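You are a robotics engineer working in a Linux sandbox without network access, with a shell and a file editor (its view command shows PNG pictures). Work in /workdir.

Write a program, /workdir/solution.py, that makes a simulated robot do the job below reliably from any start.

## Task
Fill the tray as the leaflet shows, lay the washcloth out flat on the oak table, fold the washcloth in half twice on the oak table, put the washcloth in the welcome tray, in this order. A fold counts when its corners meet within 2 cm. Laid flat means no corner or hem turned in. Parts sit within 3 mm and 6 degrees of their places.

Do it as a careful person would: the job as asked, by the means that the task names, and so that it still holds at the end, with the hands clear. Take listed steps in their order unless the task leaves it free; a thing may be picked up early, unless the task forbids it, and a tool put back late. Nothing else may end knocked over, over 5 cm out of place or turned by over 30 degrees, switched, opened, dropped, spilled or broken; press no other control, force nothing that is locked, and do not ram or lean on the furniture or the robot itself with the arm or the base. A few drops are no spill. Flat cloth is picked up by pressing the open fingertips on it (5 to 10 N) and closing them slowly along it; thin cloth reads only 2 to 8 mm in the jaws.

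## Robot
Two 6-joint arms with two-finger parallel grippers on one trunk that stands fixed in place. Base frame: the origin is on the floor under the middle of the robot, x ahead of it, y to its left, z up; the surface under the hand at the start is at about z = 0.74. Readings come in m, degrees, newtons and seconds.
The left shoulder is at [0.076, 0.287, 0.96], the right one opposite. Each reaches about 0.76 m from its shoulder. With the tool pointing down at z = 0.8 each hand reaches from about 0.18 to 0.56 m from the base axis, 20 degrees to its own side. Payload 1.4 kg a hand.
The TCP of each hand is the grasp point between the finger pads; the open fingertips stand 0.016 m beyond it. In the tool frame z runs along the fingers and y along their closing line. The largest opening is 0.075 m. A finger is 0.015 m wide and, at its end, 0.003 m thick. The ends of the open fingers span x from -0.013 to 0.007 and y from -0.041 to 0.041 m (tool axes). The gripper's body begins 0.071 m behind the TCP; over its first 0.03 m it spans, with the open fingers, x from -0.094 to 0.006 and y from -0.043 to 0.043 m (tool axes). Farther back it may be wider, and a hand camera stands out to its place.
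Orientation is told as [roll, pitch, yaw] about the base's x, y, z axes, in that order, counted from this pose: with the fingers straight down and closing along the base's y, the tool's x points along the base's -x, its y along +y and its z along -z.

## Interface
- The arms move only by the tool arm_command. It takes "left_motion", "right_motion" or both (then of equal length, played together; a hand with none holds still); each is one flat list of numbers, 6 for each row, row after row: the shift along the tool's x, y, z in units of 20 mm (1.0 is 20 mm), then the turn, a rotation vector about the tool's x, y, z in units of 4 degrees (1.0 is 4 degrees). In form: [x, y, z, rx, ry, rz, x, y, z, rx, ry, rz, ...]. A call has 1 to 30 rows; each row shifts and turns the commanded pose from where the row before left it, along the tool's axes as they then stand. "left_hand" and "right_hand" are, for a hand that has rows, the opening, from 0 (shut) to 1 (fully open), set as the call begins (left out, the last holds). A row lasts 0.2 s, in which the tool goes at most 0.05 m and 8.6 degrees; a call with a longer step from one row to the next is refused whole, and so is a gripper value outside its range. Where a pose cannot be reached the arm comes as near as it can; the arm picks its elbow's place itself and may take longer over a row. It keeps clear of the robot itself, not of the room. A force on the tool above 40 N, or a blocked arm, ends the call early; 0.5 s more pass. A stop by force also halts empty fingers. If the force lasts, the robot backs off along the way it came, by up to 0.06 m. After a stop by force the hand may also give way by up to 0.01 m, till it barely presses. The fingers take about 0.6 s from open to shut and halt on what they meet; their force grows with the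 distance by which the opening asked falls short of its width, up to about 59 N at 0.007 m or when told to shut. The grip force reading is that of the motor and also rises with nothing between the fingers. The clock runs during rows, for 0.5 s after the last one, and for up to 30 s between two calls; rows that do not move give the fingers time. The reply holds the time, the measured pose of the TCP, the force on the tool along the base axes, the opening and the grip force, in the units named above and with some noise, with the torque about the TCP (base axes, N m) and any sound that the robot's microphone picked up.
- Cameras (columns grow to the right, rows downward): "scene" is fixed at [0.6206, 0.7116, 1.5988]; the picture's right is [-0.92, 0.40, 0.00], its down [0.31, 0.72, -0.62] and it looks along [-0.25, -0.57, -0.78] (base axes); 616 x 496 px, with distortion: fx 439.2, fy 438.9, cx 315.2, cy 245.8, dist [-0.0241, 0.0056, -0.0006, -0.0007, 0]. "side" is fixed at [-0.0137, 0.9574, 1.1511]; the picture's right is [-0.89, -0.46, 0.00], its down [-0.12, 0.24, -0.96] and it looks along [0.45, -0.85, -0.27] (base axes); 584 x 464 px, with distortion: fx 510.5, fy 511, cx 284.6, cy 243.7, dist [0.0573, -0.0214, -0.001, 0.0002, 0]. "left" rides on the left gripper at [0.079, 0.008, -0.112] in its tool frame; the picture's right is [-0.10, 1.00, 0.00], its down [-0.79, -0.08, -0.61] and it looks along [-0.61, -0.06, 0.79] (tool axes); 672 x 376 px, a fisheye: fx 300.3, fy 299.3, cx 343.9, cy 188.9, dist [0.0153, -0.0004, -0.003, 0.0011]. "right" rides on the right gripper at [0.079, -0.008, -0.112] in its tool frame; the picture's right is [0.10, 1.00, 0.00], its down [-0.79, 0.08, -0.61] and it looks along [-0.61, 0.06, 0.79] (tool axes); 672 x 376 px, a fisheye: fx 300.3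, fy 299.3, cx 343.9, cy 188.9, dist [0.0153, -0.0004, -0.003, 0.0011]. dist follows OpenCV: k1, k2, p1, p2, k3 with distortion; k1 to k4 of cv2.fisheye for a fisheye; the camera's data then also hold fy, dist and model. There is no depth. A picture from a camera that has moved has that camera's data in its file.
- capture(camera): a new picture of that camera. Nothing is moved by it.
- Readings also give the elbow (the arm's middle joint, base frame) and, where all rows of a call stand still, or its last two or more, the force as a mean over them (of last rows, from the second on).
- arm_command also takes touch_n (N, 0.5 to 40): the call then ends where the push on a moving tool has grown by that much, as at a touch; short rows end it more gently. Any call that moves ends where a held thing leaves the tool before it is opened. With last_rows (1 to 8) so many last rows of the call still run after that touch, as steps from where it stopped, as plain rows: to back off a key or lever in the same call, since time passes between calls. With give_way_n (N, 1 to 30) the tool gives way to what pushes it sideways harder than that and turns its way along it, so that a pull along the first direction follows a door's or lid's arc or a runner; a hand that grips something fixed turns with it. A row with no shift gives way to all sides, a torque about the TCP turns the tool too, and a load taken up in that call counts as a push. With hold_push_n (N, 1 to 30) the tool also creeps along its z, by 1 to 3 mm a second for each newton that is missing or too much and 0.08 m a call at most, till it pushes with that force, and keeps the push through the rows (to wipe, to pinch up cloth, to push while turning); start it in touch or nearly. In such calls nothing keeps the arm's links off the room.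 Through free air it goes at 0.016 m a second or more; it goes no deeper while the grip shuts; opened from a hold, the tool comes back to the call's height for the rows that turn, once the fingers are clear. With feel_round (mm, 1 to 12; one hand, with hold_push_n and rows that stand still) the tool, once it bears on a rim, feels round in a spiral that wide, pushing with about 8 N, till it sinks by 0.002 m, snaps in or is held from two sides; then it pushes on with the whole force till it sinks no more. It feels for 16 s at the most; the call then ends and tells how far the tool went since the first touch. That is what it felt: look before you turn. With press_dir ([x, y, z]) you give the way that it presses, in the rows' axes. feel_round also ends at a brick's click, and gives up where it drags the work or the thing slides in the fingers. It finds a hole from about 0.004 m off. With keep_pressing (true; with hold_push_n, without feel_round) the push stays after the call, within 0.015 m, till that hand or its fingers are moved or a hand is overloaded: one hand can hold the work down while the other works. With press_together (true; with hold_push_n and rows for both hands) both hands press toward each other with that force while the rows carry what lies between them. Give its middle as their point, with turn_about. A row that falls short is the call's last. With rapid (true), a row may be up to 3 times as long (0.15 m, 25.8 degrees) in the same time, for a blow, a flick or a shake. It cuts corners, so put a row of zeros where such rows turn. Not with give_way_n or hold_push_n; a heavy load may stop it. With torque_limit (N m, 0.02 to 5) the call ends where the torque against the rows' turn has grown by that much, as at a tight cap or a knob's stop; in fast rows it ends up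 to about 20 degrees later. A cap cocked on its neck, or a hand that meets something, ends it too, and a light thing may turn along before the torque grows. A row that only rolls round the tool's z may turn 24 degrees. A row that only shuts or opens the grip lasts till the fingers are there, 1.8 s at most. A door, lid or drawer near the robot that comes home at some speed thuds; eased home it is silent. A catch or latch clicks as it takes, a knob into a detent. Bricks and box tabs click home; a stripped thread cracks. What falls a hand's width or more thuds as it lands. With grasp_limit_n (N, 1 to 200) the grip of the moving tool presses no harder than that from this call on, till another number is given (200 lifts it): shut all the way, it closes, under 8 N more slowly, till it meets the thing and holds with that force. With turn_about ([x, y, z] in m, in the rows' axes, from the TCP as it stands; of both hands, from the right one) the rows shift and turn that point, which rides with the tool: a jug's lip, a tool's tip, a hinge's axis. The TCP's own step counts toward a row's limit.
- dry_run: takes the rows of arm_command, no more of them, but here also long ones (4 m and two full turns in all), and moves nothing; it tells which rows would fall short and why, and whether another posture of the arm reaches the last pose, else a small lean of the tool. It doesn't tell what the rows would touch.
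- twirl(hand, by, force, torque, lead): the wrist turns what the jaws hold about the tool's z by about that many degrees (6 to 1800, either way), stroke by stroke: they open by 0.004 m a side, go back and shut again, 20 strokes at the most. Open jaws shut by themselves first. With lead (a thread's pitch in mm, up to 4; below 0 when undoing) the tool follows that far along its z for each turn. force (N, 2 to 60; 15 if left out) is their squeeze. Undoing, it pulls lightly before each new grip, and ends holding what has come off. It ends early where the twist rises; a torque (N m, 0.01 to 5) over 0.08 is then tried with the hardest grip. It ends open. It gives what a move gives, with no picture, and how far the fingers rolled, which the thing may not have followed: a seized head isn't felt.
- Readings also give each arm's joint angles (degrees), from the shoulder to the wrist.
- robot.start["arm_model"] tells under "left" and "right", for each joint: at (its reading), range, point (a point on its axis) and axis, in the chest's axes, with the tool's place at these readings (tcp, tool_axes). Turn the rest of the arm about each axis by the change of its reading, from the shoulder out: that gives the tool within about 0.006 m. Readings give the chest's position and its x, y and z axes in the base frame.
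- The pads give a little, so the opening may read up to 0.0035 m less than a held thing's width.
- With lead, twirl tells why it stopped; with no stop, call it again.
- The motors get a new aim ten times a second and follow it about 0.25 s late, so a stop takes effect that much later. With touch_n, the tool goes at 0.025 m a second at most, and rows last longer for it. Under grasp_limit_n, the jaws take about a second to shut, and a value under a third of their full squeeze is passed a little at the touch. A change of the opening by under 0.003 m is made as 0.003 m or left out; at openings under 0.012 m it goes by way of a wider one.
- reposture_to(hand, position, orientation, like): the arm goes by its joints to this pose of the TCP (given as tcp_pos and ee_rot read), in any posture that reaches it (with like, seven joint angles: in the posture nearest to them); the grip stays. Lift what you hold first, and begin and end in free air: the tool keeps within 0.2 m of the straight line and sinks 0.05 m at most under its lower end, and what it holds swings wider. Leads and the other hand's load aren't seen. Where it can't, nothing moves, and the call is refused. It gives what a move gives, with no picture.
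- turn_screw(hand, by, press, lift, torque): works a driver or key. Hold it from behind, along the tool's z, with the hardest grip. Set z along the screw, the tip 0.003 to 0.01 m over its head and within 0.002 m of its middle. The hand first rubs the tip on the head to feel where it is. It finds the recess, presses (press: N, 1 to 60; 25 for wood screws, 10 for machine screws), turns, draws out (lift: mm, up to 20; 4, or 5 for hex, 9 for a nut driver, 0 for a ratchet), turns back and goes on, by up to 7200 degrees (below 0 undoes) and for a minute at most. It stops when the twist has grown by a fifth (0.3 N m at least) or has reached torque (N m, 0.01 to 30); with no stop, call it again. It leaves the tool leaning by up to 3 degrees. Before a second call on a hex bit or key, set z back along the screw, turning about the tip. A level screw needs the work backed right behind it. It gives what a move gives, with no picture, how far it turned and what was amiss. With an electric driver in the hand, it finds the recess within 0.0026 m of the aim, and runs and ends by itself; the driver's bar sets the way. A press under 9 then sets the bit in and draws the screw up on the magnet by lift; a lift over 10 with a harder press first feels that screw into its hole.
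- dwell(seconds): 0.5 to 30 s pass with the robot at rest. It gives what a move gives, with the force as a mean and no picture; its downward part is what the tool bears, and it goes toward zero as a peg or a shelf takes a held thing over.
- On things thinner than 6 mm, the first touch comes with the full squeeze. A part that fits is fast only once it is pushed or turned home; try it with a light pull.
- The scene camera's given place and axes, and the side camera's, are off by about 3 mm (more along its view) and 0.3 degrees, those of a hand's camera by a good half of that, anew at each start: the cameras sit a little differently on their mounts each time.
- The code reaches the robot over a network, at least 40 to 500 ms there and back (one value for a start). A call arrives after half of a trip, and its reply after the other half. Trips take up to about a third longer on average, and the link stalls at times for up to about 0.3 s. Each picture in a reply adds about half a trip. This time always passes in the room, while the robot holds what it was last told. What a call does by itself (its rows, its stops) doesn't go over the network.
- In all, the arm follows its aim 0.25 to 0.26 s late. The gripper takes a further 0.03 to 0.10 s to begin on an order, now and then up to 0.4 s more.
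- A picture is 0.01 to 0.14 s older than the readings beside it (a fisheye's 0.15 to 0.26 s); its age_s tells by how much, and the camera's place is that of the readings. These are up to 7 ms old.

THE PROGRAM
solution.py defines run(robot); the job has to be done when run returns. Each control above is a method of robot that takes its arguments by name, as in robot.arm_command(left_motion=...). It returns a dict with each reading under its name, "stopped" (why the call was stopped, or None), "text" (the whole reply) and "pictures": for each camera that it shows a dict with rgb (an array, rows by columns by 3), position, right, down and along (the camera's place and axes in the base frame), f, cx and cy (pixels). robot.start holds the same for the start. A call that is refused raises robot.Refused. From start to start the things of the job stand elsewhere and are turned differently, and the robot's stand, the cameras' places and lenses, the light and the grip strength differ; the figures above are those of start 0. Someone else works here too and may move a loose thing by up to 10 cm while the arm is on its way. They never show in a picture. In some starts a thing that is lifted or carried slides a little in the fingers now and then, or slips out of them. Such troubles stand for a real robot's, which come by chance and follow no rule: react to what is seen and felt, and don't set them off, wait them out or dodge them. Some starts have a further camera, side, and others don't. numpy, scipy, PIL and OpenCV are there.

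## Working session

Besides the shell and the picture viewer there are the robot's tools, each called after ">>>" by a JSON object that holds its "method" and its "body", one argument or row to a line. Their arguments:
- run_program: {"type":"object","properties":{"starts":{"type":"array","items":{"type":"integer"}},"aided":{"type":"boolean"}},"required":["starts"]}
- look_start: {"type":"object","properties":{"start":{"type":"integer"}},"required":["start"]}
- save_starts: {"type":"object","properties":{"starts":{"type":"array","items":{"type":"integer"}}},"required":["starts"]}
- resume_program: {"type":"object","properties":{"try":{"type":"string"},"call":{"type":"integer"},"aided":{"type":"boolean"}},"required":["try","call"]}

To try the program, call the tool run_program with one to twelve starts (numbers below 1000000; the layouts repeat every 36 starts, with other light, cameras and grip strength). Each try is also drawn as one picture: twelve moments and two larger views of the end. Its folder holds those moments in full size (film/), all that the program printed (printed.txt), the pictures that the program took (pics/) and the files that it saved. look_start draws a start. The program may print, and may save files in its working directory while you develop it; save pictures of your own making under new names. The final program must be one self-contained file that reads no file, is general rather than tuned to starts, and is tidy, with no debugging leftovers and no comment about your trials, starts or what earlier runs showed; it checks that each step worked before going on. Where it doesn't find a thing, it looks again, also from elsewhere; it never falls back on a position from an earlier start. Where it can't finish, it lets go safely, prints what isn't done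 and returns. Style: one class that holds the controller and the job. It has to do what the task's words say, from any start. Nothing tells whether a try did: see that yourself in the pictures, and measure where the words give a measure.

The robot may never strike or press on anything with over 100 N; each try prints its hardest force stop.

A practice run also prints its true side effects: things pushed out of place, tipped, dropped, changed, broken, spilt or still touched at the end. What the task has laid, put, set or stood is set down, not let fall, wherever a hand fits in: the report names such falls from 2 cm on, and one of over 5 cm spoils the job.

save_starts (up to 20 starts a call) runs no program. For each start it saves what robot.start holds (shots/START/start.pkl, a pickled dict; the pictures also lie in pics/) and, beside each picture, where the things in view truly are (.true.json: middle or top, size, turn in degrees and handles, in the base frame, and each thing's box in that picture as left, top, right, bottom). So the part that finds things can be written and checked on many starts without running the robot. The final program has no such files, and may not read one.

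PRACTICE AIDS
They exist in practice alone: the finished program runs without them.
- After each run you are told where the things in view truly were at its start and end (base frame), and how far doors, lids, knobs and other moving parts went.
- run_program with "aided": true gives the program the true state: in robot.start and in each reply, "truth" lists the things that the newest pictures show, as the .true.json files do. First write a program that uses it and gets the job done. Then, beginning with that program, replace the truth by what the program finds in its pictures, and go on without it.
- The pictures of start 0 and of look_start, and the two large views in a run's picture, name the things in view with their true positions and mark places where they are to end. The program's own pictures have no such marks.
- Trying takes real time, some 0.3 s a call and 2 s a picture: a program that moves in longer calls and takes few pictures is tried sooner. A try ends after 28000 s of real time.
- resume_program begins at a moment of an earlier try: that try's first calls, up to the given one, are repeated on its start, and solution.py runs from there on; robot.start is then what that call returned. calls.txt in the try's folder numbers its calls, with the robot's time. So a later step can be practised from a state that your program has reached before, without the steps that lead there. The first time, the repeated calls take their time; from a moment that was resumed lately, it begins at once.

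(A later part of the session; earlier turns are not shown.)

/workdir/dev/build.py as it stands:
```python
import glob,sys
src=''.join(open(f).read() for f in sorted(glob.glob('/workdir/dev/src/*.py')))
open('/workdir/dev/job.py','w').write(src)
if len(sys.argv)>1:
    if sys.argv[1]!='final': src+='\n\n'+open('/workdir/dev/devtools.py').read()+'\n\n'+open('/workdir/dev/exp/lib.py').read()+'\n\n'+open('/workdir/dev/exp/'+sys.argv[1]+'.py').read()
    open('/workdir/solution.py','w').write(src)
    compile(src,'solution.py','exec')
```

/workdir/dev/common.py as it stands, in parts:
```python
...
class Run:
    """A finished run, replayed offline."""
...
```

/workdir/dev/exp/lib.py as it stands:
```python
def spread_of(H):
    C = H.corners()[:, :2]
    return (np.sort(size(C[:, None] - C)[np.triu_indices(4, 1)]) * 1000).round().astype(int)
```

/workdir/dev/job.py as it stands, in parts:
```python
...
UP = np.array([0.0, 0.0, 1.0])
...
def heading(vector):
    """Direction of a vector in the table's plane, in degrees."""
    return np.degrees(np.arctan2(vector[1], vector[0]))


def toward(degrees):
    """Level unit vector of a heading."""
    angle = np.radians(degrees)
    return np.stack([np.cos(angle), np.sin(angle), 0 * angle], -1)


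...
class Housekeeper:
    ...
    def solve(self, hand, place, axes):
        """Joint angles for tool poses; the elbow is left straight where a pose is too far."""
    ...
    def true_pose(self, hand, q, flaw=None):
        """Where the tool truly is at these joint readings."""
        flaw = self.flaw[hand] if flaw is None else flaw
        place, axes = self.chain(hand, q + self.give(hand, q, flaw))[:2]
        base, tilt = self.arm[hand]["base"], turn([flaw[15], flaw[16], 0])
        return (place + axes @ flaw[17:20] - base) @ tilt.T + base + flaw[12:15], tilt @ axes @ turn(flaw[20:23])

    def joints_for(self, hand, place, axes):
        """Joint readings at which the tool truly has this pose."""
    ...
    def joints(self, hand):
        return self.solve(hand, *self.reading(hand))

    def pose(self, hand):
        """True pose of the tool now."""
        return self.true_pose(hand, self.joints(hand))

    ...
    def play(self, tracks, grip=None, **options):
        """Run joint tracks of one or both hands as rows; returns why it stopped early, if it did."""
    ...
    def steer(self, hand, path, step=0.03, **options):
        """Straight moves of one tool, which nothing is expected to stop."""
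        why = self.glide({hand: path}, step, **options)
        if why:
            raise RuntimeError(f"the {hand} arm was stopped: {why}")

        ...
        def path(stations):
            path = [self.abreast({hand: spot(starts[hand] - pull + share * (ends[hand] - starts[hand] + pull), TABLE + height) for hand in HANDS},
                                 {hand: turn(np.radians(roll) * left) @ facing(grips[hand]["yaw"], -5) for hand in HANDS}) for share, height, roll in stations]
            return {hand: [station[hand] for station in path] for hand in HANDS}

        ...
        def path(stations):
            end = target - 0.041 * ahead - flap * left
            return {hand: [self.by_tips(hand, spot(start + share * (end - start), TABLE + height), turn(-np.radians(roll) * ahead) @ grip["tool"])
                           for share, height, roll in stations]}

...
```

```bash
cd /workdir; sed -n '36,145p' runs/046_start20/notes.txt | cut -c1-150; cat dev/t70.py; cat dev/devtools.py
```

```text
[128 t=229]    miss [ 1.0702  1.1834 -2.0046]
[129 t=231]    miss [-1.1275  0.1503 -1.3651]
[130 t=232]    miss [0.7169 0.1558 3.5301]
[131 t=234]    miss [-0.0519 -0.9042 -0.4614]
[132 t=235]    miss [ 0.1517 -0.6244  0.0316]
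[133 t=237]    true [-1. -0. 20.  0.] -> [-1. -0.  5.  0.]
[134 t=237] insert blue flask 0 at [  0.1229   0.819  -10.4856] 0.4489 0.8723
[135 t=238]    true [-1. -0.  5.  0.] -> [-1. -0.  0.  0.]
[135 t=238] left -0.0002315
[141 t=246] plan vase True right 0.7639 pitch -30.19 yaw 3.028
[143 t=248]   track vase True [-1.  -0.6  0. ] err [-0.7  0.5 -1.9]
[145 t=250]   track vase True [0.3 2.2 0. ] err [-0.4  2.6 -1.9]
[153 t=261]   load 1 [ 0.6 -0.2  0.5] [-0.1  0.2  0. ] w 28.8
[155 t=264]   load 1 [-0.3  0.1  0.3] [-0.  -0.1  0. ] w 28.8
[156 t=266]    miss [1.1915 0.0857 0.5762]
[157 t=267]    miss [-1.0189  0.7585 -1.4692]
[158 t=269]    miss [2.1205 0.1453 2.0188]
[159 t=270]    miss [-0.164  -0.1121 -2.6244]
[160 t=273]    crept -6.184 None [ 1. -1.  4.  0.]
[162 t=275] insert vase 0 at [  1.4851  -0.4615 -13.7741] 0.6893 0.4046
[163 t=276]    true [-1. -1.  3.  0.] -> [ 1. -1.  3.  0.]
[163 t=276] left 0.001614
[169 t=283] plan flower True right 1.23 pitch -40.01 yaw 49.55
[171 t=287]   track flower True [-0.2  2.1  0. ] err [-1.1 -0.3  0.1]
[173 t=289]   track flower True [0.8 0.  0. ] err [-0.2 -0.2  0.1]
[181 t=303]   load 1 [0.5 5.  6.1] [-3.7 -2.9  2.9] w 39.4
[183 t=305]   load 1 [-0.2  0.1  0.2] [-0.2 -0.2  0.2] w 39.4
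[186 t=311]   load 2 [0.6 0.2 0.4] [-0.2  2.   0.1] w 39.4
[187 t=314]    miss [-3.8074  0.1756  0.8286]
[188 t=315]    miss [-0.7269 -0.1101 -1.8521]
[189 t=317]    true [-1.  1. 42.  1.] -> [-1.  1. 25.  1.]
[190 t=317] insert flower 0 at [  0.5817   1.7784 -10.4472] 0.9688 0.992
[191 t=319]    true [-1.  1. 25.  1.] -> [-1.  1.  2.  1.]
[191 t=319] left -0.0002804
[201 t=337] inspect flower 0.9085 [ 1.3742  0.6208 -0.2455] 5.425
[201 t=337] plan flower True right 0.8472 pitch -20.31 yaw 48.86
[203 t=342]   track flower True [-0.7 -1.3  0. ] err [-0.9 -1.   0.1]
[205 t=343]   track flower True [0.2 0.2 0. ] err [-0.7 -0.8  0.1]
[213 t=353]   load 1 [-0.6 -0.8  0.3] [ 0.4 -0.4 -0.1] w 38.7
[215 t=355]   load 1 [-0.5 -0.1  0.3] [ 0.1 -0.4 -0.1] w 38.7
[218 t=361]   load 2 [-0.9  0.   0.1] [ 0.1 -1.  -0. ] w 38.7
[219 t=363]    miss [-2.5388 -0.4583 -4.8358]
[220 t=364]    miss [-1.0934 -0.6816  2.156 ]
[221 t=366]    miss [3.6659 0.8953 3.929 ]
[222 t=367]    miss [-3.3978 -0.9031 -4.3998]
[223 t=369]    miss [2.4294 0.8821 3.9516]
[224 t=370]    true [-2. -1. 35.  1.] -> [-1.  1. 35.  5.]
[225 t=370] insert flower 0 at [ 1.0256  2.7201 -0.8967] 1.064 0.9456
[226 t=373]    true [-1.  1. 35.  5.] -> [-5.  0. 44.  6.]
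[227 t=373]   load 1 [ 0.3  0.3 -0.3] [-0.2  0.3  0.1] w 38.7
[229 t=374]   load 1 [ 0.4  0.  -0.3] [-0.1  0.3  0. ] w 38.7
[232 t=377]   load 2 [ 4.3 -0.4 -2.3] [ 0.2  3.4 -0. ] w 38.7
[233 t=380]    miss [-0.819   0.1413  4.0014]
[234 t=381]    miss [-1.0946  0.898  -1.7452]
[235 t=382]    miss [-0.2836 -1.217  -3.1289]
[236 t=384]    miss [ 0.4049 -0.9216  0.1751]
[237 t=385]    miss [-0.5884 -0.2907 -0.3953]
[238 t=387]    true [ 1.  1. 40.  2.] -> [ 2.  1. 25.  2.]
[239 t=387] insert flower 1 at [  2.2453   1.2084 -10.1458] 0.805 0.9528
[240 t=390]    true [ 2.  1. 25.  2.] -> [1. 1. 1. 2.]
[240 t=390] left -0.0001656
[246 t=396] inspect flower 0 [0. 0. 0.] 0
[246 t=396] search flower
[246 t=396] inspect flower 0 [0. 0. 0.] 0
[292 t=546] inspect flower 0.9134 [ 1.1299 -0.7038 -0.2656] 4.28
[292 t=546] plan flower True right 0.8843 pitch -16.71 yaw 49.09
[294 t=550]   track flower True [ 0.3 -1.3  0. ] err [-0.4 -1.1 -0.9]
[296 t=552]   track flower True [-0.4 -0.5  0. ] err [-0.9 -1.6 -0.9]
[304 t=562]   load 1 [0.2 0.3 0.2] [-0.3  0.1  0.1] w 40
[306 t=564]   load 1 [ 0.1  0.2 -0. ] [-0.2  0.1  0.1] w 40
[309 t=570]   load 2 [-3.4  0.4  1.2] [-0.4 -2.9  0.1] w 40
[310 t=572]    miss [-2.1343 -1.679  -4.5122]
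[311 t=573]    miss [2.0752 0.1871 7.9411]
[312 t=575]    miss [-1.9663 -0.8973 -5.9403]
[313 t=576]    miss [0.1203 1.6283 2.7794]
[314 t=578]    miss [-0.323   0.8375 -0.5036]
[315 t=579]    true [ 1. -1. 39.  0.] -> [ 2. -1. 24.  1.]
[316 t=579] insert flower 0 at [  1.181   -0.4232 -10.9229] 0.8516 0.9088
[317 t=582]    true [ 2. -1. 24.  1.] -> [3. 0. 2. 1.]
[317 t=582] left 0.000998
[327 t=600] inspect flower 0.9426 [ 1.7581  0.4297 -0.1028] 4.863
[327 t=600] plan flower True right 0.8224 pitch -20.49 yaw 49.09
[329 t=606]   track flower True [-1.2 -2.1  0. ] err [-1.2 -1.7 -0.7]
[331 t=607]   track flower True [ 0.5 -1.   0. ] err [-0.7 -2.7 -0.7]
[339 t=617]   load 1 [ 0.2 -0.1  0.4] [-0.2  0.   0.1] w 39.6
[341 t=619]   load 1 [0.  0.1 0.1] [-0.2  0.   0.1] w 39.6
[344 t=625]   load 2 [-2.6  0.3  1.1] [-0.3 -2.1  0.1] w 39.6
[345 t=627]    miss [-2.8047 -3.0578 -4.5786]
[346 t=629]    miss [1.5729 0.529  4.7021]
[347 t=630]    miss [-1.765   0.6012 -3.0178]
[348 t=632]    miss [1.8798 0.2606 4.609 ]
[349 t=633]    miss [-3.4379  0.3697 -4.6718]
[350 t=635]    true [ 4.  0. 45.  1.] -> [ 2.  0. 24.  1.]
[351 t=635] insert flower 0 at [  1.5133  -0.2221 -11.0846] 0.8957 0.9199
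[352 t=637]    true [ 2.  0. 24.  1.] -> [ 3.  0. -0.  1.]
[352 t=637] left -0.0008659
[363 t=657] inspect flower 0.9541 [1.0286 0.0152 0.1002] 5.3
[363 t=657] plan flower True right 0.9249 pitch -17.16 yaw 48.49
[365 t=659]   track flower True [-0.  -1.4  0. ] err [-0.6 -0.8  0.5]
[367 t=661]   track flower True [ 0.  -0.2  0. ] err [-0.6 -1.   0.5]
[375 t=672]   load 1 [-0.1 -0.8  0.3] [ 0.2 -0.1 -0.1] w 38.9
[377 t=674]   load 1 [-0.1 -0.   0.1] [ 0.  -0.1 -0. ] w 38.9
[380 t=679]   load 2 [-2.2  0.3  0.5] [-0.2 -2.2  0. ] w 38.9
[381 t=682]    miss [-3.8605 -1.4636 -2.0972]
[382 t=683]    miss [3.5183 0.3103 4.0562]
[383 t=684]    miss [-0.1479 -0.5702 -3.4035]
[384 t=686]    miss [-3.5533 -0.4183 -3.5071]
[385 t=687]    miss [ 0.1356 -0.0921  5.1773]
[386 t=688]    true [ 1.  0. 34.  0.] -> [-1.  0. 22.  0.]
[387 t=688] insert flower 0 at [ -1.6952  -0.3214 -13.1658] 0.2532 0.9465
import sys
from common import *
for d in sorted(sum([glob.glob(f'/workdir/runs/{a}_*') for a in sys.argv[1].split(',')],[])):
    if not os.path.exists(d+'/log.pkl'): continue
    log=pickle.load(open(d+'/log.pkl','rb'))['log']
    rows=[]; T={}; last=None
    for e in log:
        T.update(e.get('truth') or {})
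        if 'tiare flower' in (e.get('truth') or {}) and 'bud vase' in T:
            f,v=T['tiare flower'],T['bud vase']
            o=(np.array(f['centre'])-v['centre'])*1000-[0,0,21.5]
            if abs(o[2])<3 and abs(o[0])<9 and (last is None or abs(f['tilt']-last)>1):
                rows.append(f"{e['n']} {e.get('tag','')[:6]}:({o[0]:.0f},{o[1]:.0f}|{f['tilt']:.0f})"); last=f['tilt']
    print(os.path.basename(d),*rows[:9])
import pickle, time, traceback, copy
NAMES = {'yellow flask': 'monoi flask', 'pink flask': 'lotion flask', 'blue flask': 'bath salts flask', 'vase': 'bud vase', 'flower': 'tiare flower', 'soap': 'guest soap', 'block': 'flower block'}
HALF = {'vase': .024, 'flower': .0335, 'soap': .012, 'block': .014}


def view_truth(H, name):
    T = H.spy.log[-1].get("truth") or {}
    if NAMES[name] in T and "welcome tray" in H.spy.truth:
        t = H.spy.truth["welcome tray"]
        return H.tray_points((np.array(T[NAMES[name]]["centre"]) - spot(t["centre"], TABLE)) @ turn([0, 0, np.radians(t["yaw"] + 90)]))



RESUME = None


class Spy:
    """Development only: logs every call."""

    def __init__(self, robot):
        self.inner, self.start, self.log, self.calls = robot, robot.start, [], 0
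        self.truth = {}
        self.note(robot.start)

    def note(self, reply):
        fresh = {t["name"] + (" top" if "top" in t else ""): t for t in reply.get("truth") or []}
        self.truth.update(fresh)
        return fresh

    def __getattr__(self, name):
        def call(**args):
            self.calls += 1
            try:
                reply = getattr(self.inner, name)(**args)
            except Exception as error:
                self.log.append(dict(n=self.calls, kind=name, args=args, error=str(error)))
                raise
            self.log.append(dict(n=self.calls, kind=name, args=args, truth=self.note(reply),
                                 reply={k: v for k, v in reply.items() if k not in ("pictures", "truth", "arm_model")}))
            return reply
        call.__name__ = name
        return self.inner.Refused if name == "Refused" else call


class Dev(Housekeeper):
    def __init__(self, robot):
        spy = Spy(robot)
        self.spy, self.tag = spy, ""
        self.notes = open("notes.txt", "w")
        self.first_truth = robot.start.get("truth")
        super().__init__(spy)

    def say(self, *what):
        text = " ".join(np.array2string(w, precision=4, suppress_small=True, max_line_width=200) if isinstance(w, np.ndarray)
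                        else f"{w:.4g}" if isinstance(w, float) else str(w) for w in what)
        print(f"[{self.spy.calls} t={self.now['t']:.0f}]", text, file=self.notes, flush=True)

    def look(self, camera):
        view = super().look(camera)
        self.spy.log[-1].update(tag=self.tag, flaw={h: f.copy() for h, f in self.flaw.items()}, width=view.get("width"),
                                tray=None if self.tray is None else np.array(self.tray), camera=camera, mind=self.mind())
        view["n"] = self.spy.calls
        return view

    def mind(self):
        return copy.deepcopy({k: v for k, v in self.__dict__.items() if k in ("things", "seated", "load", "busy", "tray", "site", "edge")})

    def take(self, plan):
        self.tag = "take " + plan["name"]
        return super().take(plan)

    def insert(self, plan):
        self.tag = "seat " + plan["name"]
        return super().insert(plan)

    def set_down(self, plan, **k):
        self.tag = "lay " + plan["name"]
        return super().set_down(plan, **k)

    def flatten(self):
        self.tag = "flatten"
        return super().flatten()

    def survey(self):
        self.tag = "survey"
        super().survey()
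        self.say("missing", [n for n in PARTS if n not in self.things])

    def stow(self):
        print("folded", spread_of(self)[-1], "t", round(self.now["t"]), end=" ")
        self.tag = "stow"
        super().stow()
        print("stowed", spread_of(self)[-1], end=" ")

    def clear_site(self):
        self.look("scene")
        print("parts", *[self.true_offset(n).astype(int) for n in ORDER], "t", round(self.now["t"]), end=" ")
        self.tag = "clear"
        return super().clear_site()

    def tidy_up(self):
        self.tag = "tidy"
        return super().tidy_up()

    def fold_over(self, *a):
        self.tag = "fold1"
        return super().fold_over(*a)

    def fold_across(self, *a):
        self.tag = "fold2"
        return super().fold_across(*a)

    def true_offset(self, name):
        """truth: centre of a part from its seat, mm, and tilt"""
        T = self.spy.truth
        if NAMES[name] not in T: return None
        t = T["welcome tray"]
        c = (np.array(T[NAMES[name]]["centre"]) - spot(t["centre"], TABLE)) @ turn([0, 0, np.radians(t["yaw"] + 90)])
        return np.r_[(c - PARTS[name]["seat"] - HALF.get(name, .039) * UP) * 1000, T[NAMES[name]]["tilt"]].round()

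    def sink(self, hand, depth):
        before = self.true_offset(self.load["name"]) if self.load and self.tag[:4] == "seat" else None
        super().sink(hand, depth)
        if before is not None: self.say("   true", before, "->", self.true_offset(self.load["name"]))

    def search(self, name):
        self.tag = "search " + name
        self.say("search", name)
        return super().search(name)

    def track(self, view, name, *a):
        was = self.things[name]["place"]
        ok = super().track(view, name, *a)
        t = view_truth(self, name)
        self.say("  track", name, ok, ((self.things[name]["place"] - was) * 1000).round(1), "err", None if t is None else ((self.things[name]["place"] + self.things[name]["axes"][:, 2] * HALF.get(name, 0.039) - t) * 1000).round(1))
        return ok

    def check_load(self, *views):
        was = dict(self.load)
        super().check_load(*views)
        self.say("  load", len(views), ((self.load["place"] - was["place"]) * 1000).round(1), np.degrees(twist(self.load["axes"] @ was["axes"].T)).round(1), "w", self.width(was["hand"]) * 1000)

    def play(self, tracks, grip=None, **options):
        mind, first = self.mind(), len(self.spy.log)
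        result = super().play(tracks, grip, **options)
        self.spy.log[first].update(mind=mind)
        self.spy.log[-1].update(tag=self.tag, aim=dict(self.aim), pose={h: self.pose(h) for h in HANDS})
        return result

    def own(self, p):
        T = [t for t in self.first_truth if t["name"] == "welcome tray" and "top" in t][0]["top"]
        return self.tray_points(np.array(p, float) - [T[0] + 0.047, T[1], TABLE])

    def corners(self, camera="scene"):
        self.look(camera)
        return self.own(self.spy.truth["washcloth"]["own_corners"])

    def report(self, what, outline=None, *more):
        C = self.corners()
        if outline is not None:
            self.spy.log[-1].update(outline=outline, cloth_views=[v["n"] for v in self.cloth_views])
        self.spy.log[-1].update(report=what, corners=C)
        self.say(what, *more, "open", self.spy.truth["washcloth"]["lies_open"], "area", "" if outline is None else enclosed(outline) / CLOTH ** 2,
                 ((C - [0, 0, TABLE]) * 1000).round().astype(int).tolist())

    def state(self, hand, what=""):
        p, R = self.pose(hand)
        self.say(what, hand, "pos", p, "aim-read", (self.aim[hand][0] - self.reading(hand)[0]) * 1000, "F", np.array(self.now[hand + "_ft_force"]),
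                 "w", self.width(hand) * 1000, "gf", self.now[hand + "_grip_force"], self.now["stopped"])

    def dump(self):
        state = {k: v for k, v in self.__dict__.items() if k not in ("robot", "spy", "notes", "now")}
        pickle.dump(dict(log=self.spy.log, state=state, start={k: v for k, v in self.spy.start.items()}), open("log.pkl", "wb"))
        print("cpu", round(time.process_time()), "MB", __import__("resource").getrusage(0).ru_maxrss // 1024, "t", self.now["t"], "calls", self.spy.calls)

    def restore(self, run, call):
        old = pickle.load(open(f"/workdir/runs/{run}/log.pkl", "rb"))
        self.spy.start = old["start"]
        self.spy.truth = {}
        for key in ("arm", "mount", "flaw", "tray", "sightings", "first_truth", "oak", "backdrop"):
            if key in old["state"]:
                setattr(self, key, old["state"][key])
        self.__dict__.update([e for e in old["log"] if e["n"] <= call + 1 and "mind" in e][-1]["mind"] if "oak" in old["state"] else {})
        self.aim = dict([e for e in old["log"] if e["n"] <= call and "aim" in e][-1]["aim"])
        self.spy.log = [dict(e, kind="old " + e["kind"]) for e in old["log"] if e["n"] <= call]


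def run(robot):
    if RESUME:
        first, now = pickle.load(open(f"/workdir/runs/{RESUME[0]}/log.pkl", "rb"))["start"], robot.start

        class Shim:
            start = first

            def __getattr__(self, name):
                return getattr(robot, name)
        keeper = Dev(Shim())
        keeper.now = now
        keeper.restore(*RESUME)
        keeper.spy.calls = RESUME[1]
    else:
        keeper = Dev(robot)
    try:
        experiment(keeper)
    except Exception:
        print("\n".join(l for l in traceback.format_exc().splitlines() if not l.startswith("    "))[-500:])
    finally:
        keeper.dump()
```

```bash
cd /workdir/dev; cat > t78.py <<'E'
import sys,re
from common import *
rows=[]
for d in sorted(sum([glob.glob(f'/workdir/runs/{a}_*') for a in sys.argv[1].split(',')],[])):
    if not os.path.exists(d+'/log.pkl'): continue
    log=pickle.load(open(d+'/log.pkl','rb'))['log']
    for l in open(d+'/notes.txt'):
        m=re.match(r'\[(\d+) t=\d+\] inspect flower (\S+) \[(.*)\] (\S+)',l)
        if m and float(m[2])>.3:
            n=int(m[1]); T={}
            for e in log:
                if e['n']<=n: T.update(e.get('truth') or {})
            f,v=T['tiare flower'],T['bud vase']
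            o=(np.array(f['centre'])-v['centre'])*1000-[0,0,21.5]
            rows.append((round(float(m[4]),1),f['tilt'],o.round(0).tolist(),os.path.basename(d)[:3]+'_'+d.split('start')[1]))
rows.sort()
for r in rows: print(*r,end=' | ')
E
python3 t78.py 040,041,042,043,044,045,046
```

```text
0.2 0 [2.0, 0.0, -0.0] 042_32 | 0.3 0 [0.0, -1.0, -0.0] 045_27 | 0.4 0 [0.0, 2.0, -0.0] 045_20 | 0.4 0 [1.0, 0.0, -0.0] 046_27 | 0.5 0 [0.0, -2.0, -0.0] 046_5 | 0.6 0 [1.0, 0.0, -0.0] 046_27 | 0.9 0 [0.0, -1.0, -0.0] 042_3 | 0.9 0 [2.0, -1.0, -0.0] 042_27 | 1.0 0 [-2.0, -1.0, -0.0] 046_10 | 1.0 0 [1.0, 1.0, -0.0] 042_30 | 1.2 0 [0.0, -2.0, -0.0] 042_3 | 1.3 0 [0.0, 1.0, -0.0] 045_20 | 1.5 0 [-2.0, -1.0, -0.0] 046_10 | 1.6 0 [0.0, -2.0, -0.0] 046_5 | 1.7 0 [2.0, 0.0, -0.0] 042_32 | 2.0 0 [2.0, -1.0, -0.0] 042_27 | 2.1 4 [-2.0, -1.0, 1.0] 042_4 | 3.0 5 [-1.0, -2.0, 1.0] 042_6 | 3.3 5 [2.0, 1.0, 1.0] 045_3 | 3.8 4 [-2.0, -1.0, 1.0] 042_4 | 3.8 5 [0.0, 2.0, 1.0] 042_10 | 4.0 5 [2.0, 2.0, 1.0] 045_3 | 4.1 5 [1.0, 2.0, 1.0] 042_30 | 4.1 6 [2.0, -2.0, 1.0] 042_20 | 4.2 0 [2.0, -1.0, -0.0] 042_27 | 4.2 5 [0.0, 2.0, 1.0] 042_10 | 4.2 5 [2.0, -2.0, 1.0] 042_20 | 4.3 6 [-1.0, -1.0, 1.0] 046_20 | 4.7 4 [-1.0, -1.0, 1.0] 046_27 | 4.7 5 [-1.0, 2.0, 1.0] 046_27 | 4.8 4 [0.0, -2.0, 1.0] 042_21 | 4.8 5 [-1.0, -2.0, 1.0] 042_6 | 4.9 6 [-1.0, -1.0, 1.0] 046_20 | 5.1 7 [1.0, 1.0, -0.0] 042_3 | 5.3 7 [-2.0, 0.0, -0.0] 046_20 | 5.4 7 [-2.0, 0.0, -0.0] 046_20 | 5.5 0 [0.0, 1.0, -0.0] 042_4 | 6.0 6 [-1.0, 1.0, -0.0] 045_27 | 6.4 7 [1.0, 2.0, -0.0] 045_3 | 6.5 6 [-1.0, 1.0, -0.0] 045_27 | 6.6 7 [-1.0, -1.0, -0.0] 042_30 | 6.6 7 [-1.0, -1.0, -0.0] 046_20 | 6.6 7 [0.0, 2.0, -0.0] 045_3 | 6.8 47 [-26.0, -9.0, -5.0] 042_5 | 
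```

```bash
cd /workdir/dev; cat common.py | head -80; cat t63.py
```

```text
import pickle, json, numpy as np, cv2, glob, os
def start(i): return pickle.load(open(f'/workdir/shots/{i}/start.pkl','rb'))
def truth(i):
    d={}
    for f in sorted(glob.glob(f'/workdir/shots/{i}/pics/*.true.json')):
        for t in json.load(open(f))['things']:
            k=t['name']+(' top' if 'top' in t else '')
            d.setdefault(k,t)
    return d
def save(name,rgb): cv2.imwrite('/workdir/v/'+name,cv2.cvtColor(np.ascontiguousarray(rgb).astype(np.uint8),cv2.COLOR_RGB2BGR))
def grid(ims,cols):
    h=max(i.shape[0] for i in ims); w=max(i.shape[1] for i in ims)
    rows=(len(ims)+cols-1)//cols
    g=np.zeros((rows*h,cols*w,3),np.uint8)
    for k,i in enumerate(ims):
        if i.ndim==2: i=np.dstack([i]*3)
        g[k//cols*h:k//cols*h+i.shape[0],k%cols*w:k%cols*w+i.shape[1]]=i
    return g
def label(im,s,p=(4,16)):
    im=np.ascontiguousarray(im).copy()
    cv2.putText(im,str(s),p,cv2.FONT_HERSHEY_SIMPLEX,0.55,(0,0,0),3);cv2.putText(im,str(s),p,cv2.FONT_HERSHEY_SIMPLEX,0.55,(255,255,0),1);return im
def pic(run,name):
    b=f'/workdir/runs/{run}/pics/{name}'
    d=json.load(open(b+'.json'))
    for k in ('position','right','down','along','dist'): d[k]=np.array(d[k],float)
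    d['rgb']=cv2.cvtColor(cv2.imread(b+'.png'),cv2.COLOR_BGR2RGB)
    return d
def picnames(run,cam=''):
    return sorted(os.path.basename(f)[:-4] for f in glob.glob(f'/workdir/runs/{run}/pics/*{cam}.png'))
class Fake:
    def __init__(s,st): s.start=st
def job(i):
    import job as jb
    return jb.Housekeeper(Fake(start(i)))
np.set_printoptions(linewidth=200,suppress=True,precision=3)
class Run:
    """A finished run, replayed offline."""
    def __init__(s,name):
        import job as jb
        if not os.path.isdir(f'/workdir/runs/{name}'): name=os.path.basename(sorted(glob.glob(f'/workdir/runs/{name}*'))[-1])
        s.name=name; d=pickle.load(open(f'/workdir/runs/{name}/log.pkl','rb')); s.log=d['log']; s.state=d['state']
        s.H=jb.Housekeeper(Fake(d['start'])); s.H.__dict__.update({k:v for k,v in d['state'].items() if k in ('flaw','tray','things','sightings','arm','mount','backdrop')})
        caps=[e for e in s.log if e['kind']=='capture']
        names=sorted(picnames(name),key=lambda n:int(n.split('_')[0]))
        for e,n in zip(caps[::-1],names[::-1]): e['file']=n
        s.looks=[e for e in caps if 'camera' in e]
        T=[t for t in d['start'].get('truth') or [] if t['name']=='welcome tray' and 'top' in t]
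        s.true_tray=np.array(T[0]['top'][:2])+[.047,0] if T else None
    def own(s,p,tray=None):
        if s.true_tray is None: s.true_tray=np.array(truth(int(s.name.split('start')[1].split('_')[0])%36)['welcome tray top']['top'][:2])+[.047,0]
        return s.H.tray_points(np.array(p,float)-[*s.true_tray,.74],tray)
    def view(s,e,final=False):
        if isinstance(e,int): e=[x for x in s.looks if x['n']<=e][-1]
        p=pic(s.name,e['file']); assert e['file'].endswith(e['camera']); p.setdefault('model','pinhole')
        if e['width'] is not None: p['width']=e['width']
        s.H.flaw=s.state['flaw'] if final else e['flaw']
        if 'mind' in e: s.H.__dict__.update(__import__('copy').deepcopy(e['mind']))
        v=s.H.view_of(e['camera'],p); v['n']=e['n']; v['tag']=e['tag']; v['truth']=e['truth']; return v
    def views(s,f=lambda e:True,final=False): return [s.view(e,final) for e in s.looks if f(e)]
def mark(H,v,pts,col=(255,255,0),im=None,r=3,k=1):
    im=v['rgb'].copy() if im is None else im
    for p in H.project(v,np.array(pts,float).reshape(-1,3)): cv2.circle(im,(int((p[0]+.5)*k),int((p[1]+.5)*k)),r,col,1)
    return im
def ortho(H,v,c,half,cell,z=0.742):
    g=H.level_grid((c[0]-half,c[1]-half),(c[0]+half-1e-9,c[1]+half-1e-9),z,cell)[::-1,::-1]
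    px=H.project(v,g); im=H.sample(v['rgb'],px)*np.where(H.sample(v['free'],px)>.99,1,.3)[...,None]
    return np.ascontiguousarray(im.clip(0,255).astype(np.uint8))
def opix(p,c,half,cell): return (int((c[1]+half-p[1])/cell),int((c[0]+half-p[0])/cell))
import sys
from common import *
import job as jb
R=Run(sys.argv[1]); H=R.H
for e in R.log:
    if int(sys.argv[2])<=e['n']<=int(sys.argv[3]) and 'pose' in e and e['kind']=='arm_command':
        h='right'
        if h+'_motion' not in e['args']: continue
        r=e['reply']; p=np.array(r[h+'_tcp_pos']); a=e['aim'][h][0]
        print(e['n'],'z',(e['pose'][h][0]*1000).round(1),'aim-read',((a-p)*1000).round(1),'F',np.array(r[h+'_ft_force']).round(0),'w',round(r[h+'_gripper_width']*1000,1),r['stopped'] or '')
```

```bash
cd /workdir/dev; cat > t79.py <<'E'
import sys
from common import *
import job as jb
R=Run(sys.argv[1]); H=R.H
h=sys.argv[4] if len(sys.argv)>4 else 'right'
for e in R.log:
    if int(sys.argv[2])<=e['n']<=int(sys.argv[3]) and 'pose' in e and e['kind']=='arm_command':
        if h+'_motion' not in e['args']: continue
        r=e['reply']; H.now=r; q=H.joints(h); qa=H.solve(h,*e['aim'][h])
        print(e['n'],'p',(e['pose'][h][0]*1000).round(1),'q',np.degrees(q).round(1),'aim-q',np.degrees(qa-q).round(2),'F',np.array(r[h+'_ft_force']).round(0),len(e['args'][h+'_motion'])//6,r['stopped'] or '')
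E
python3 t79.py 046_start20 184 192; echo; python3 t79.py 046_start20 216 226; echo;  python3 t79.py 046_start20 378 424
```

```text
187 p [ 536.1 -250.1  867. ] q [  1.9  28.9  98.8  17.3  68.  -41.6] aim-q [-0.03 -0.12 -0.08  0.92 -0.12  0.07] F [-0.  0.  1.] 3 
188 p [ 532.8 -249.8  869.7] q [  2.   27.9  99.8  17.1  68.1 -41.6] aim-q [-0.06  0.06  0.02  0.85 -0.16  0.03] F [ 2. -1.  1.] 3 
189 p [ 532.7 -248.6  852.6] q [  2.1  29.4 101.8  13.5  68.1 -41.5] aim-q [-0.2   0.29  0.03  0.74 -0.14  0.01] F [0. 0. 0.] 4 
191 p [ 532.9 -248.5  827.6] q [  2.2  32.  104.2   8.2  68.1 -41.5] aim-q [-0.22  0.45 -0.12  0.93 -0.18 -0.02] F [-0.  0.  1.] 6 
192 p [ 534.4 -248.1  827.3] q [  2.2  32.1 104.3   7.6  68.2 -41.6] aim-q [-0.11 -0.15  0.33  0.26 -0.07  0.01] F [ 0. -1.  0.] 1 

219 p [ 538.8 -245.4  862.3] q [  4.8  46.8  64.6  53.5  74.9 -41. ] aim-q [ 0.15  0.76 -0.1   0.17  0.45  0.36] F [ 1. -0.  1.] 3 
220 p [ 537.6 -244.8  855.3] q [  5.   46.9  66.   52.2  75.3 -40.5] aim-q [-0.1   0.12  0.58  0.03 -0.03 -0.14] F [3. 0. 1.] 3 
221 p [ 533.5 -246.3  853.5] q [  4.9  46.6  66.8  52.3  75.3 -40.7] aim-q [-0.02  0.01 -0.08  0.1  -0.   -0.09] F [1. 1. 3.] 3 
222 p [ 539.6 -244.6  861.8] q [  5.   46.9  64.5  53.4  75.3 -40.6] aim-q [-0.11  0.57 -0.15  0.57 -0.03 -0.12] F [5. 0. 1.] 3 
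223 p [ 534.6 -246.3  853.5] q [  4.9  46.8  66.6  52.3  75.3 -40.7] aim-q [-0.02 -0.05  0.13  0.08  0.01 -0.02] F [ 3. -1.  3.] 3 
224 p [ 537.8 -243.7  851.8] q [  4.9  46.8  67.1  50.8  74.7 -40.5] aim-q [-0.06  0.58  1.52 -0.99  0.64 -0.28] F [3. 1. 6.] 3 
226 p [ 533.4 -244.4  861.6] q [  4.9  46.2  65.8  53.6  74.9 -40.5] aim-q [-0.09  0.07 -1.02  1.16  0.45 -0.27] F [-0.  0. -1.] 6 

381 p [ 543.  -241.5  863.1] q [  6.   52.4  54.   61.7  77.1 -40. ] aim-q [-0.05  0.22  0.29  0.38  0.14 -0.15] F [ 6. -0.  0.] 3 
382 p [ 536.8 -243.2  856.9] q [  5.8  52.   56.2  61.2  77.  -40.3] aim-q [-0.02 -0.6   0.87 -0.51  0.23 -0.  ] F [ 3. -1.  2.] 3 
383 p [ 539.8 -242.5  864.4] q [  5.8  52.   54.5  62.2  77.  -40.1] aim-q [-0.07  0.48 -0.33  0.27  0.24 -0.17] F [-2. -0.  1.] 3 
384 p [ 542.7 -242.6  864.5] q [  5.8  52.3  53.9  62.   77.1 -40.3] aim-q [-0.12  0.18  1.01 -0.3   0.17 -0.12] F [0. 0. 0.] 3 
385 p [ 539.6 -242.9  855.8] q [  5.8  52.2  56.1  60.5  77.1 -40.3] aim-q [-0.12 -0.78  1.58 -0.47  0.19 -0.11] F [2. 1. 1.] 3 
386 p [ 538.4 -243.8  843. ] q [  5.7  52.3  58.7  57.8  77.  -40.3] aim-q [-0.03 -0.56  0.98 -0.22  0.2  -0.09] F [ 2. -0.  2.] 3 
388 p [ 539.1 -243.   824.7] q [  5.8  52.6  62.4  53.2  77.  -40.3] aim-q [-0.09  0.26  0.54  0.03  0.25 -0.08] F [0. 1. 0.] 5 
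389 p [ 539.3 -243.1  820.7] q [  5.8  52.8  63.   52.4  77.1 -40.3] aim-q [-0.1   0.34  0.57  0.    0.17 -0.11] F [-1. -0.  0.] 1 
390 p [ 540.7 -242.5  820.3] q [  5.9  52.8  63.2  51.8  77.1 -40.2] aim-q [-0.12 -0.15  0.53  0.06 -0.04 -0.11] F [-2. -0.  2.] 1 
391 p [ 540.7 -242.6  821.1] q [  5.8  52.6  63.3  51.8  77.  -40.2] aim-q [-0.08 -0.01  0.46  0.07  0.04 -0.09] F [-1. -0. -0.] 2 
392 p [ 540.7 -242.7  821.1] q [  5.8  52.6  63.3  51.8  77.  -40.2] aim-q [-0.07 -0.01  0.46  0.07  0.04 -0.07] F [-2. -0.  0.] 2 
393 p [ 534.9 -251.   859.2] q [  5.   49.8  59.7  58.9  77.1 -41. ] aim-q [-0.14 -0.37 -0.25  0.7  -0.12 -0.26] F [ 0.  0. -0.] 4 
396 p [ 535.4 -327.2  862.9] q [  2.   25.6 108.9   0.9 103.4  -6.6] aim-q [-0.75 -1.16  0.4   0.72 -0.58 -0.3 ] F [0. 0. 0.] 10 
398 p [ 480.3 -192.1  867.7] q [ 20.9  17.3 118.9   4.  118.6  51.9] aim-q [-0.37 -0.28  0.24  0.23 -0.22 -0.03] F [ 0. -1. -1.] 12 
400 p [ 534.4 -259.6  874.5] q [  1.9  42.   70.5  53.3  67.9 -63.8] aim-q [-0.6   0.9  -0.47  1.39 -0.49 -0.82] F [ 5. -0.  1.] 19 
402 p [ 531.8 -260.7  867.2] q [  1.6  42.4  71.5  52.7  67.5 -64.1] aim-q [-0.37  0.81 -0.87  1.1  -0.13 -0.5 ] F [-4. -0. -0.] 1 
404 p [ 539.3 -250.3  827.2] q [  2.9  46.3  74.   45.7  67.6 -63. ] aim-q [-0.08  0.52  0.23  0.22 -0.01 -0.03] F [ 3. -0.  1.] 4 
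405 p [ 537.  -250.9  821.3] q [  2.8  46.5  75.1  44.8  67.6 -63.1] aim-q [-0.07  0.07  0.67 -0.06  0.02  0.01] F [ 2. -0. -0.] 2 
406 p [ 536.4 -250.5  819.6] q [  2.8  46.5  75.4  44.5  67.6 -63. ] aim-q [-0.11  0.02  0.36  0.26  0.03 -0.11] F [-0. -0.  1.] 2 
408 p [ 536.2 -250.7  851.1] q [  2.8  44.9  70.9  51.1  67.6 -63. ] aim-q [-0.1  -0.56  0.6   0.2  -0.   -0.11] F [-0.  0. -1.] 3 
409 p [ 535.3 -249.4  904.6] q [  3.   42.9  62.1  61.6  67.6 -62.8] aim-q [-0.26 -0.06 -0.63  1.2  -0.02 -0.27] F [-1.  1. -1.] 3 
410 p [ 540.9 -242.3  912.2] q [  5.1  45.9  54.9  63.1  74.9 -40.4] aim-q [-0.08  0.59 -0.49  0.87  0.16 -0.13] F [-7. -1. -2.] 3 
412 p [ 538.9 -241.7  868.7] q [  5.3  46.4  63.9  54.3  75.1 -40.4] aim-q [-0.13 -0.47  0.3   0.14  0.18 -0.06] F [-2. -1. -0.] 2 
417 p [ 542.8 -241.4  863.8] q [  5.9  47.4  63.2  53.7  77.  -40.1] aim-q [-0.17  0.1   0.8   0.02  0.17 -0.12] F [-2. -0.  1.] 3 
418 p [ 535.2 -246.   855.9] q [  5.5  46.7  66.1  52.7  77.  -40.4] aim-q [-0.01 -0.4   0.84 -0.6   0.07 -0.09] F [-1.  0.  2.] 3 
419 p [ 542.4 -243.1  865.1] q [  5.8  47.2  63.2  53.9  77.1 -40.1] aim-q [-0.08  0.11  0.99 -0.17  0.03 -0.12] F [ 1. -1.  1.] 3 
420 p [ 534.4 -244.1  856.2] q [  5.7  46.1  67.1  51.9  77.  -40.2] aim-q [-0.07  0.18  0.01 -0.01  0.12 -0.13] F [2. 0. 3.] 3 
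421 p [ 541.2 -243.4  863.3] q [  5.7  47.   64.   53.4  77.  -40.2] aim-q [-0.11  0.44  0.23  0.19  0.1  -0.14] F [ 4. -0. -1.] 3 
422 p [ 544.7 -241.3  854.7] q [  5.9  47.2  65.6  50.6  76.9 -39.9] aim-q [-0.25  1.04  1.74 -0.94  0.22 -0.4 ] F [3. 1. 5.] 5 
424 p [ 541.4 -242.1  863.8] q [  5.8  47.3  63.2  54.1  76.9 -40. ] aim-q [-0.22 -0.09  0.2   0.57  0.18 -0.38] F [-2. -0. -0.] 6 
```

```bash
cd /workdir/dev; cat > exp/rep.py <<'E'
def experiment(H):
    h = "right"
    dice = np.random.default_rng(1)
    def old(aim, tool):
        aside = 0.005 * toward(heading(aim - H.arm[h]["base"]) - 90)
        H.steer(h, [(aim + 0.012 * UP + aside, tool), (aim + 0.005 * UP, tool), (aim, tool)], 0.02)
    def joint(delta, shares):
        def f(aim, tool):
            q = H.joints_for(h, aim, tool)
            H.play({h: q + np.radians(delta) * np.array(shares)[:, None]})
        return f
    d = np.array([-1, -1.6, -1.8, 3.4, -1, -1])
    kinds = dict(old=old, j3=joint(d, [1, .4, 0]), j5=joint(d, [1, 1, .6, .25, 0]), j7=joint(d, [1, 1, .7, .45, .25, .1, 0]), fast=joint(d, [1, 1, 0]),
                 big=joint(1.5 * d, [1, 1, .6, .25, 0]))
    for posture in ((5.8, 52, 55, 61.7, 77, -40), (5, 47, 65, 53, 75, -40.6), (2, 28, 99, 17, 68, -41.6)):
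        q = np.radians(posture)
        place, tool = H.true_pose(h, q)
        H.steer(h, [(place + 0.05 * UP, tool), (place, tool)], 0.04)
        out = []
        for name, f in kinds.items():
            res = []
            for _ in range(7):
                aim = place + dice.uniform(-0.003, 0.003, 3)
                f(aim, tool)
                res.append((H.pose(h)[0] - aim) * 1000)
            res = np.array(res)
            out.append(f"{name} {res.mean(0).round(1).tolist()} sd {res.std(0).round(1).tolist()}")
        print(posture[1], *out, sep="\n  ")
E
python3 build.py rep
```

```text
(no output)
```

>>> {"method": "run_program", "body": {
  "starts": [20,27],
  "aided": true
}}

```text
start 20: the program ran to its end; ended at 218 s after 129 calls; force stops 0; side effects: none; picture: runs/047_start20/film.png
truly, at the start (base frame, m): monoi flask middle [0.649, -0.085, 0.779], turned -15.0 degrees; lotion flask middle [0.516, -0.359, 0.779], turned 84.0 degrees; bath salts flask middle [0.437, -0.316, 0.779], turned -97.0 degrees; guest soap middle [0.645, -0.246, 0.752], turned -82.0 degrees; bud vase middle [0.541, 0.041, 0.764], turned -83.0 degrees; tiare flower middle [0.525, 0.219, 0.751], turned 71.0 degrees; washcloth middle [0.393, 0.118, 0.757], its own corners [[0.361, 0.209, 0.743], [0.427, 0.134, 0.743], [0.521, 0.044, 0.743], [0.263, 0.079, 0.743]], 38% lying open; oak table top [0.575, 0.375, 0.74], turned -90.0 degrees; welcome tray top [0.383, -0.175, 0.746], turned -90.0 degrees; welcome tray middle [0.43, -0.175, 0.751], turned -90.0 degrees; flower block middle [0.625, 0.055, 0.754], turned -90.0 degrees
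truly, at the end (base frame, m): monoi flask middle [0.649, -0.085, 0.779], turned -15.0 degrees; lotion flask middle [0.516, -0.359, 0.779], turned 84.0 degrees; bath salts flask middle [0.437, -0.316, 0.779], turned -97.0 degrees; guest soap middle [0.645, -0.246, 0.752], turned -82.0 degrees; bud vase middle [0.541, 0.041, 0.764], turned -83.0 degrees; tiare flower middle [0.525, 0.219, 0.751], turned 71.0 degrees; washcloth middle [0.393, 0.118, 0.757], its own corners [[0.361, 0.209, 0.743], [0.427, 0.134, 0.743], [0.521, 0.044, 0.743], [0.263, 0.079, 0.743]], 38% lying open; oak table top [0.575, 0.375, 0.74], turned -90.0 degrees; welcome tray top [0.383, -0.175, 0.746], turned -90.0 degrees; welcome tray middle [0.43, -0.175, 0.751], turned -90.0 degrees; leaflet middle [0.794, -0.128, 0.873], turned -89.0 degrees; flower block middle [0.625, 0.055, 0.754], turned -90.0 degrees
52
  old [0.2, -1.4, -0.6] sd [0.9, 0.5, 2.9]
  j3 [0.1, -1.7, 2.2] sd [1.4, 0.6, 2.2]
  j5 [0.1, -1.5, 2.7] sd [0.5, 0.9, 1.1]
  j7 [-0.3, -1.5, 2.8] sd [0.7, 0.8, 1.4]
  fast [-1.1, -3.5, 4.3] sd [1.6, 0.6, 0.6]
  big [-0.7, -0.9, 4.3] sd [0.6, 0.9, 0.7]
47
  old [-0.3, -1.5, 0.3] sd [0.6, 0.4, 3.0]
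  j3 [0.2, -1.4, 3.6] sd [1.4, 0.5, 1.7]
  j5 [0.3, -1.0, 2.4] sd [0.7, 0.4, 1.2]
  j7 [-0.6, -1.4, 3.3] sd [1.0, 0.7, 1.0]
  fast [-2.4, -2.1, 4.1] sd [1.1, 1.3, 1.2]
  big [-1.0, -0.5, 3.4] sd [0.8, 0.8, 1.0]
28
  old [-0.3, -1.9, 2.1] sd [1.0, 1.2, 1.7]
  j3 [-0.3, -2.1, 5.1] sd [0.8, 0.4, 1.2]
  j5 [-0.6, -2.1, 3.8] sd [0.3, 0.5, 0.6]
  j7 [-0.3, -2.0, 4.3] sd [0.4, 0.8, 0.5]
  fast [1.0, -2.8, 5.1] sd [0.5, 0.4, 1.1]
  big [-0.4, -2.0, 4.2] sd [0.8, 0.5, 1.2]
cpu 1 MB 108 t 217.9 calls 129

start 27: the program ran to its end; ended at 204 s after 129 calls; force stops 0; side effects: none; picture: runs/047_start27/film.png
truly, at the start (base frame, m): monoi flask middle [0.564, -0.318, 0.779], turned 62.0 degrees; lotion flask middle [0.286, -0.324, 0.779], turned 4.0 degrees; bath salts flask middle [0.392, -0.368, 0.779], turned -96.0 degrees; guest soap middle [0.467, -0.356, 0.752], turned -170.0 degrees; bud vase middle [0.562, 0.083, 0.764], turned -44.0 degrees; tiare flower middle [0.365, -0.03, 0.751], turned -130.0 degrees; washcloth middle [0.421, 0.16, 0.76], its own corners [[0.437, 0.254, 0.743], [0.453, 0.15, 0.743], [0.467, 0.105, 0.774], [0.312, 0.205, 0.743]], 30% lying open; oak table top [0.575, 0.375, 0.74], turned -90.0 degrees; welcome tray top [0.383, -0.175, 0.746], turned -90.0 degrees; welcome tray middle [0.43, -0.175, 0.751], turned -90.0 degrees; flower block middle [0.625, 0.055, 0.754], turned -90.0 degrees
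truly, at the end (base frame, m): monoi flask middle [0.564, -0.318, 0.779], turned 62.0 degrees; lotion flask middle [0.286, -0.324, 0.779], turned 4.0 degrees; bath salts flask middle [0.392, -0.368, 0.779], turned -96.0 degrees; guest soap middle [0.467, -0.356, 0.752], turned -170.0 degrees; bud vase middle [0.562, 0.083, 0.764], turned -44.0 degrees; tiare flower middle [0.365, -0.03, 0.751], turned -130.0 degrees; washcloth middle [0.421, 0.16, 0.76], its own corners [[0.437, 0.254, 0.743], [0.453, 0.15, 0.743], [0.467, 0.105, 0.774], [0.312, 0.205, 0.743]], 30% lying open; oak table top [0.575, 0.375, 0.74], turned -90.0 degrees; welcome tray top [0.383, -0.175, 0.746], turned -90.0 degrees; welcome tray middle [0.43, -0.175, 0.751], turned -90.0 degrees; leaflet middle [0.79, -0.074, 0.873], turned -94.0 degrees; flower block middle [0.625, 0.055, 0.754], turned -90.0 degrees
52
  old [0.0, -1.1, 0.7] sd [0.5, 0.5, 2.4]
  j3 [0.7, -1.1, 4.3] sd [0.6, 0.3, 1.0]
  j5 [-0.0, -0.5, 4.2] sd [0.4, 0.3, 1.2]
  j7 [0.1, -0.7, 3.8] sd [0.2, 0.4, 0.9]
  fast [0.9, -1.3, 5.1] sd [0.3, 0.7, 0.7]
  big [-0.6, -0.3, 3.8] sd [0.6, 0.5, 0.6]
47
  old [-0.5, -1.9, 2.1] sd [0.3, 0.6, 1.2]
  j3 [0.5, -0.9, 5.1] sd [0.5, 0.6, 0.8]
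  j5 [-0.1, -0.9, 4.0] sd [0.2, 0.4, 0.8]
  j7 [-0.4, -0.7, 3.4] sd [0.3, 0.3, 0.8]
  fast [0.2, -1.1, 4.0] sd [0.5, 0.5, 0.9]
  big [-0.7, -0.4, 3.4] sd [0.4, 0.2, 0.4]
28
  old [-0.1, -0.5, 3.0] sd [0.2, 0.3, 1.3]
  j3 [0.1, -1.2, 5.2] sd [0.3, 0.4, 0.5]
  j5 [-0.7, -0.8, 3.5] sd [0.5, 0.6, 0.8]
  j7 [-0.2, -1.7, 4.0] sd [0.3, 0.5, 0.4]
  fast [0.5, -1.8, 4.9] sd [0.7, 0.6, 1.1]
  big [-1.1, -1.9, 3.0] sd [0.8, 0.8, 0.8]
cpu 1 MB 108 t 204.3 calls 129
```

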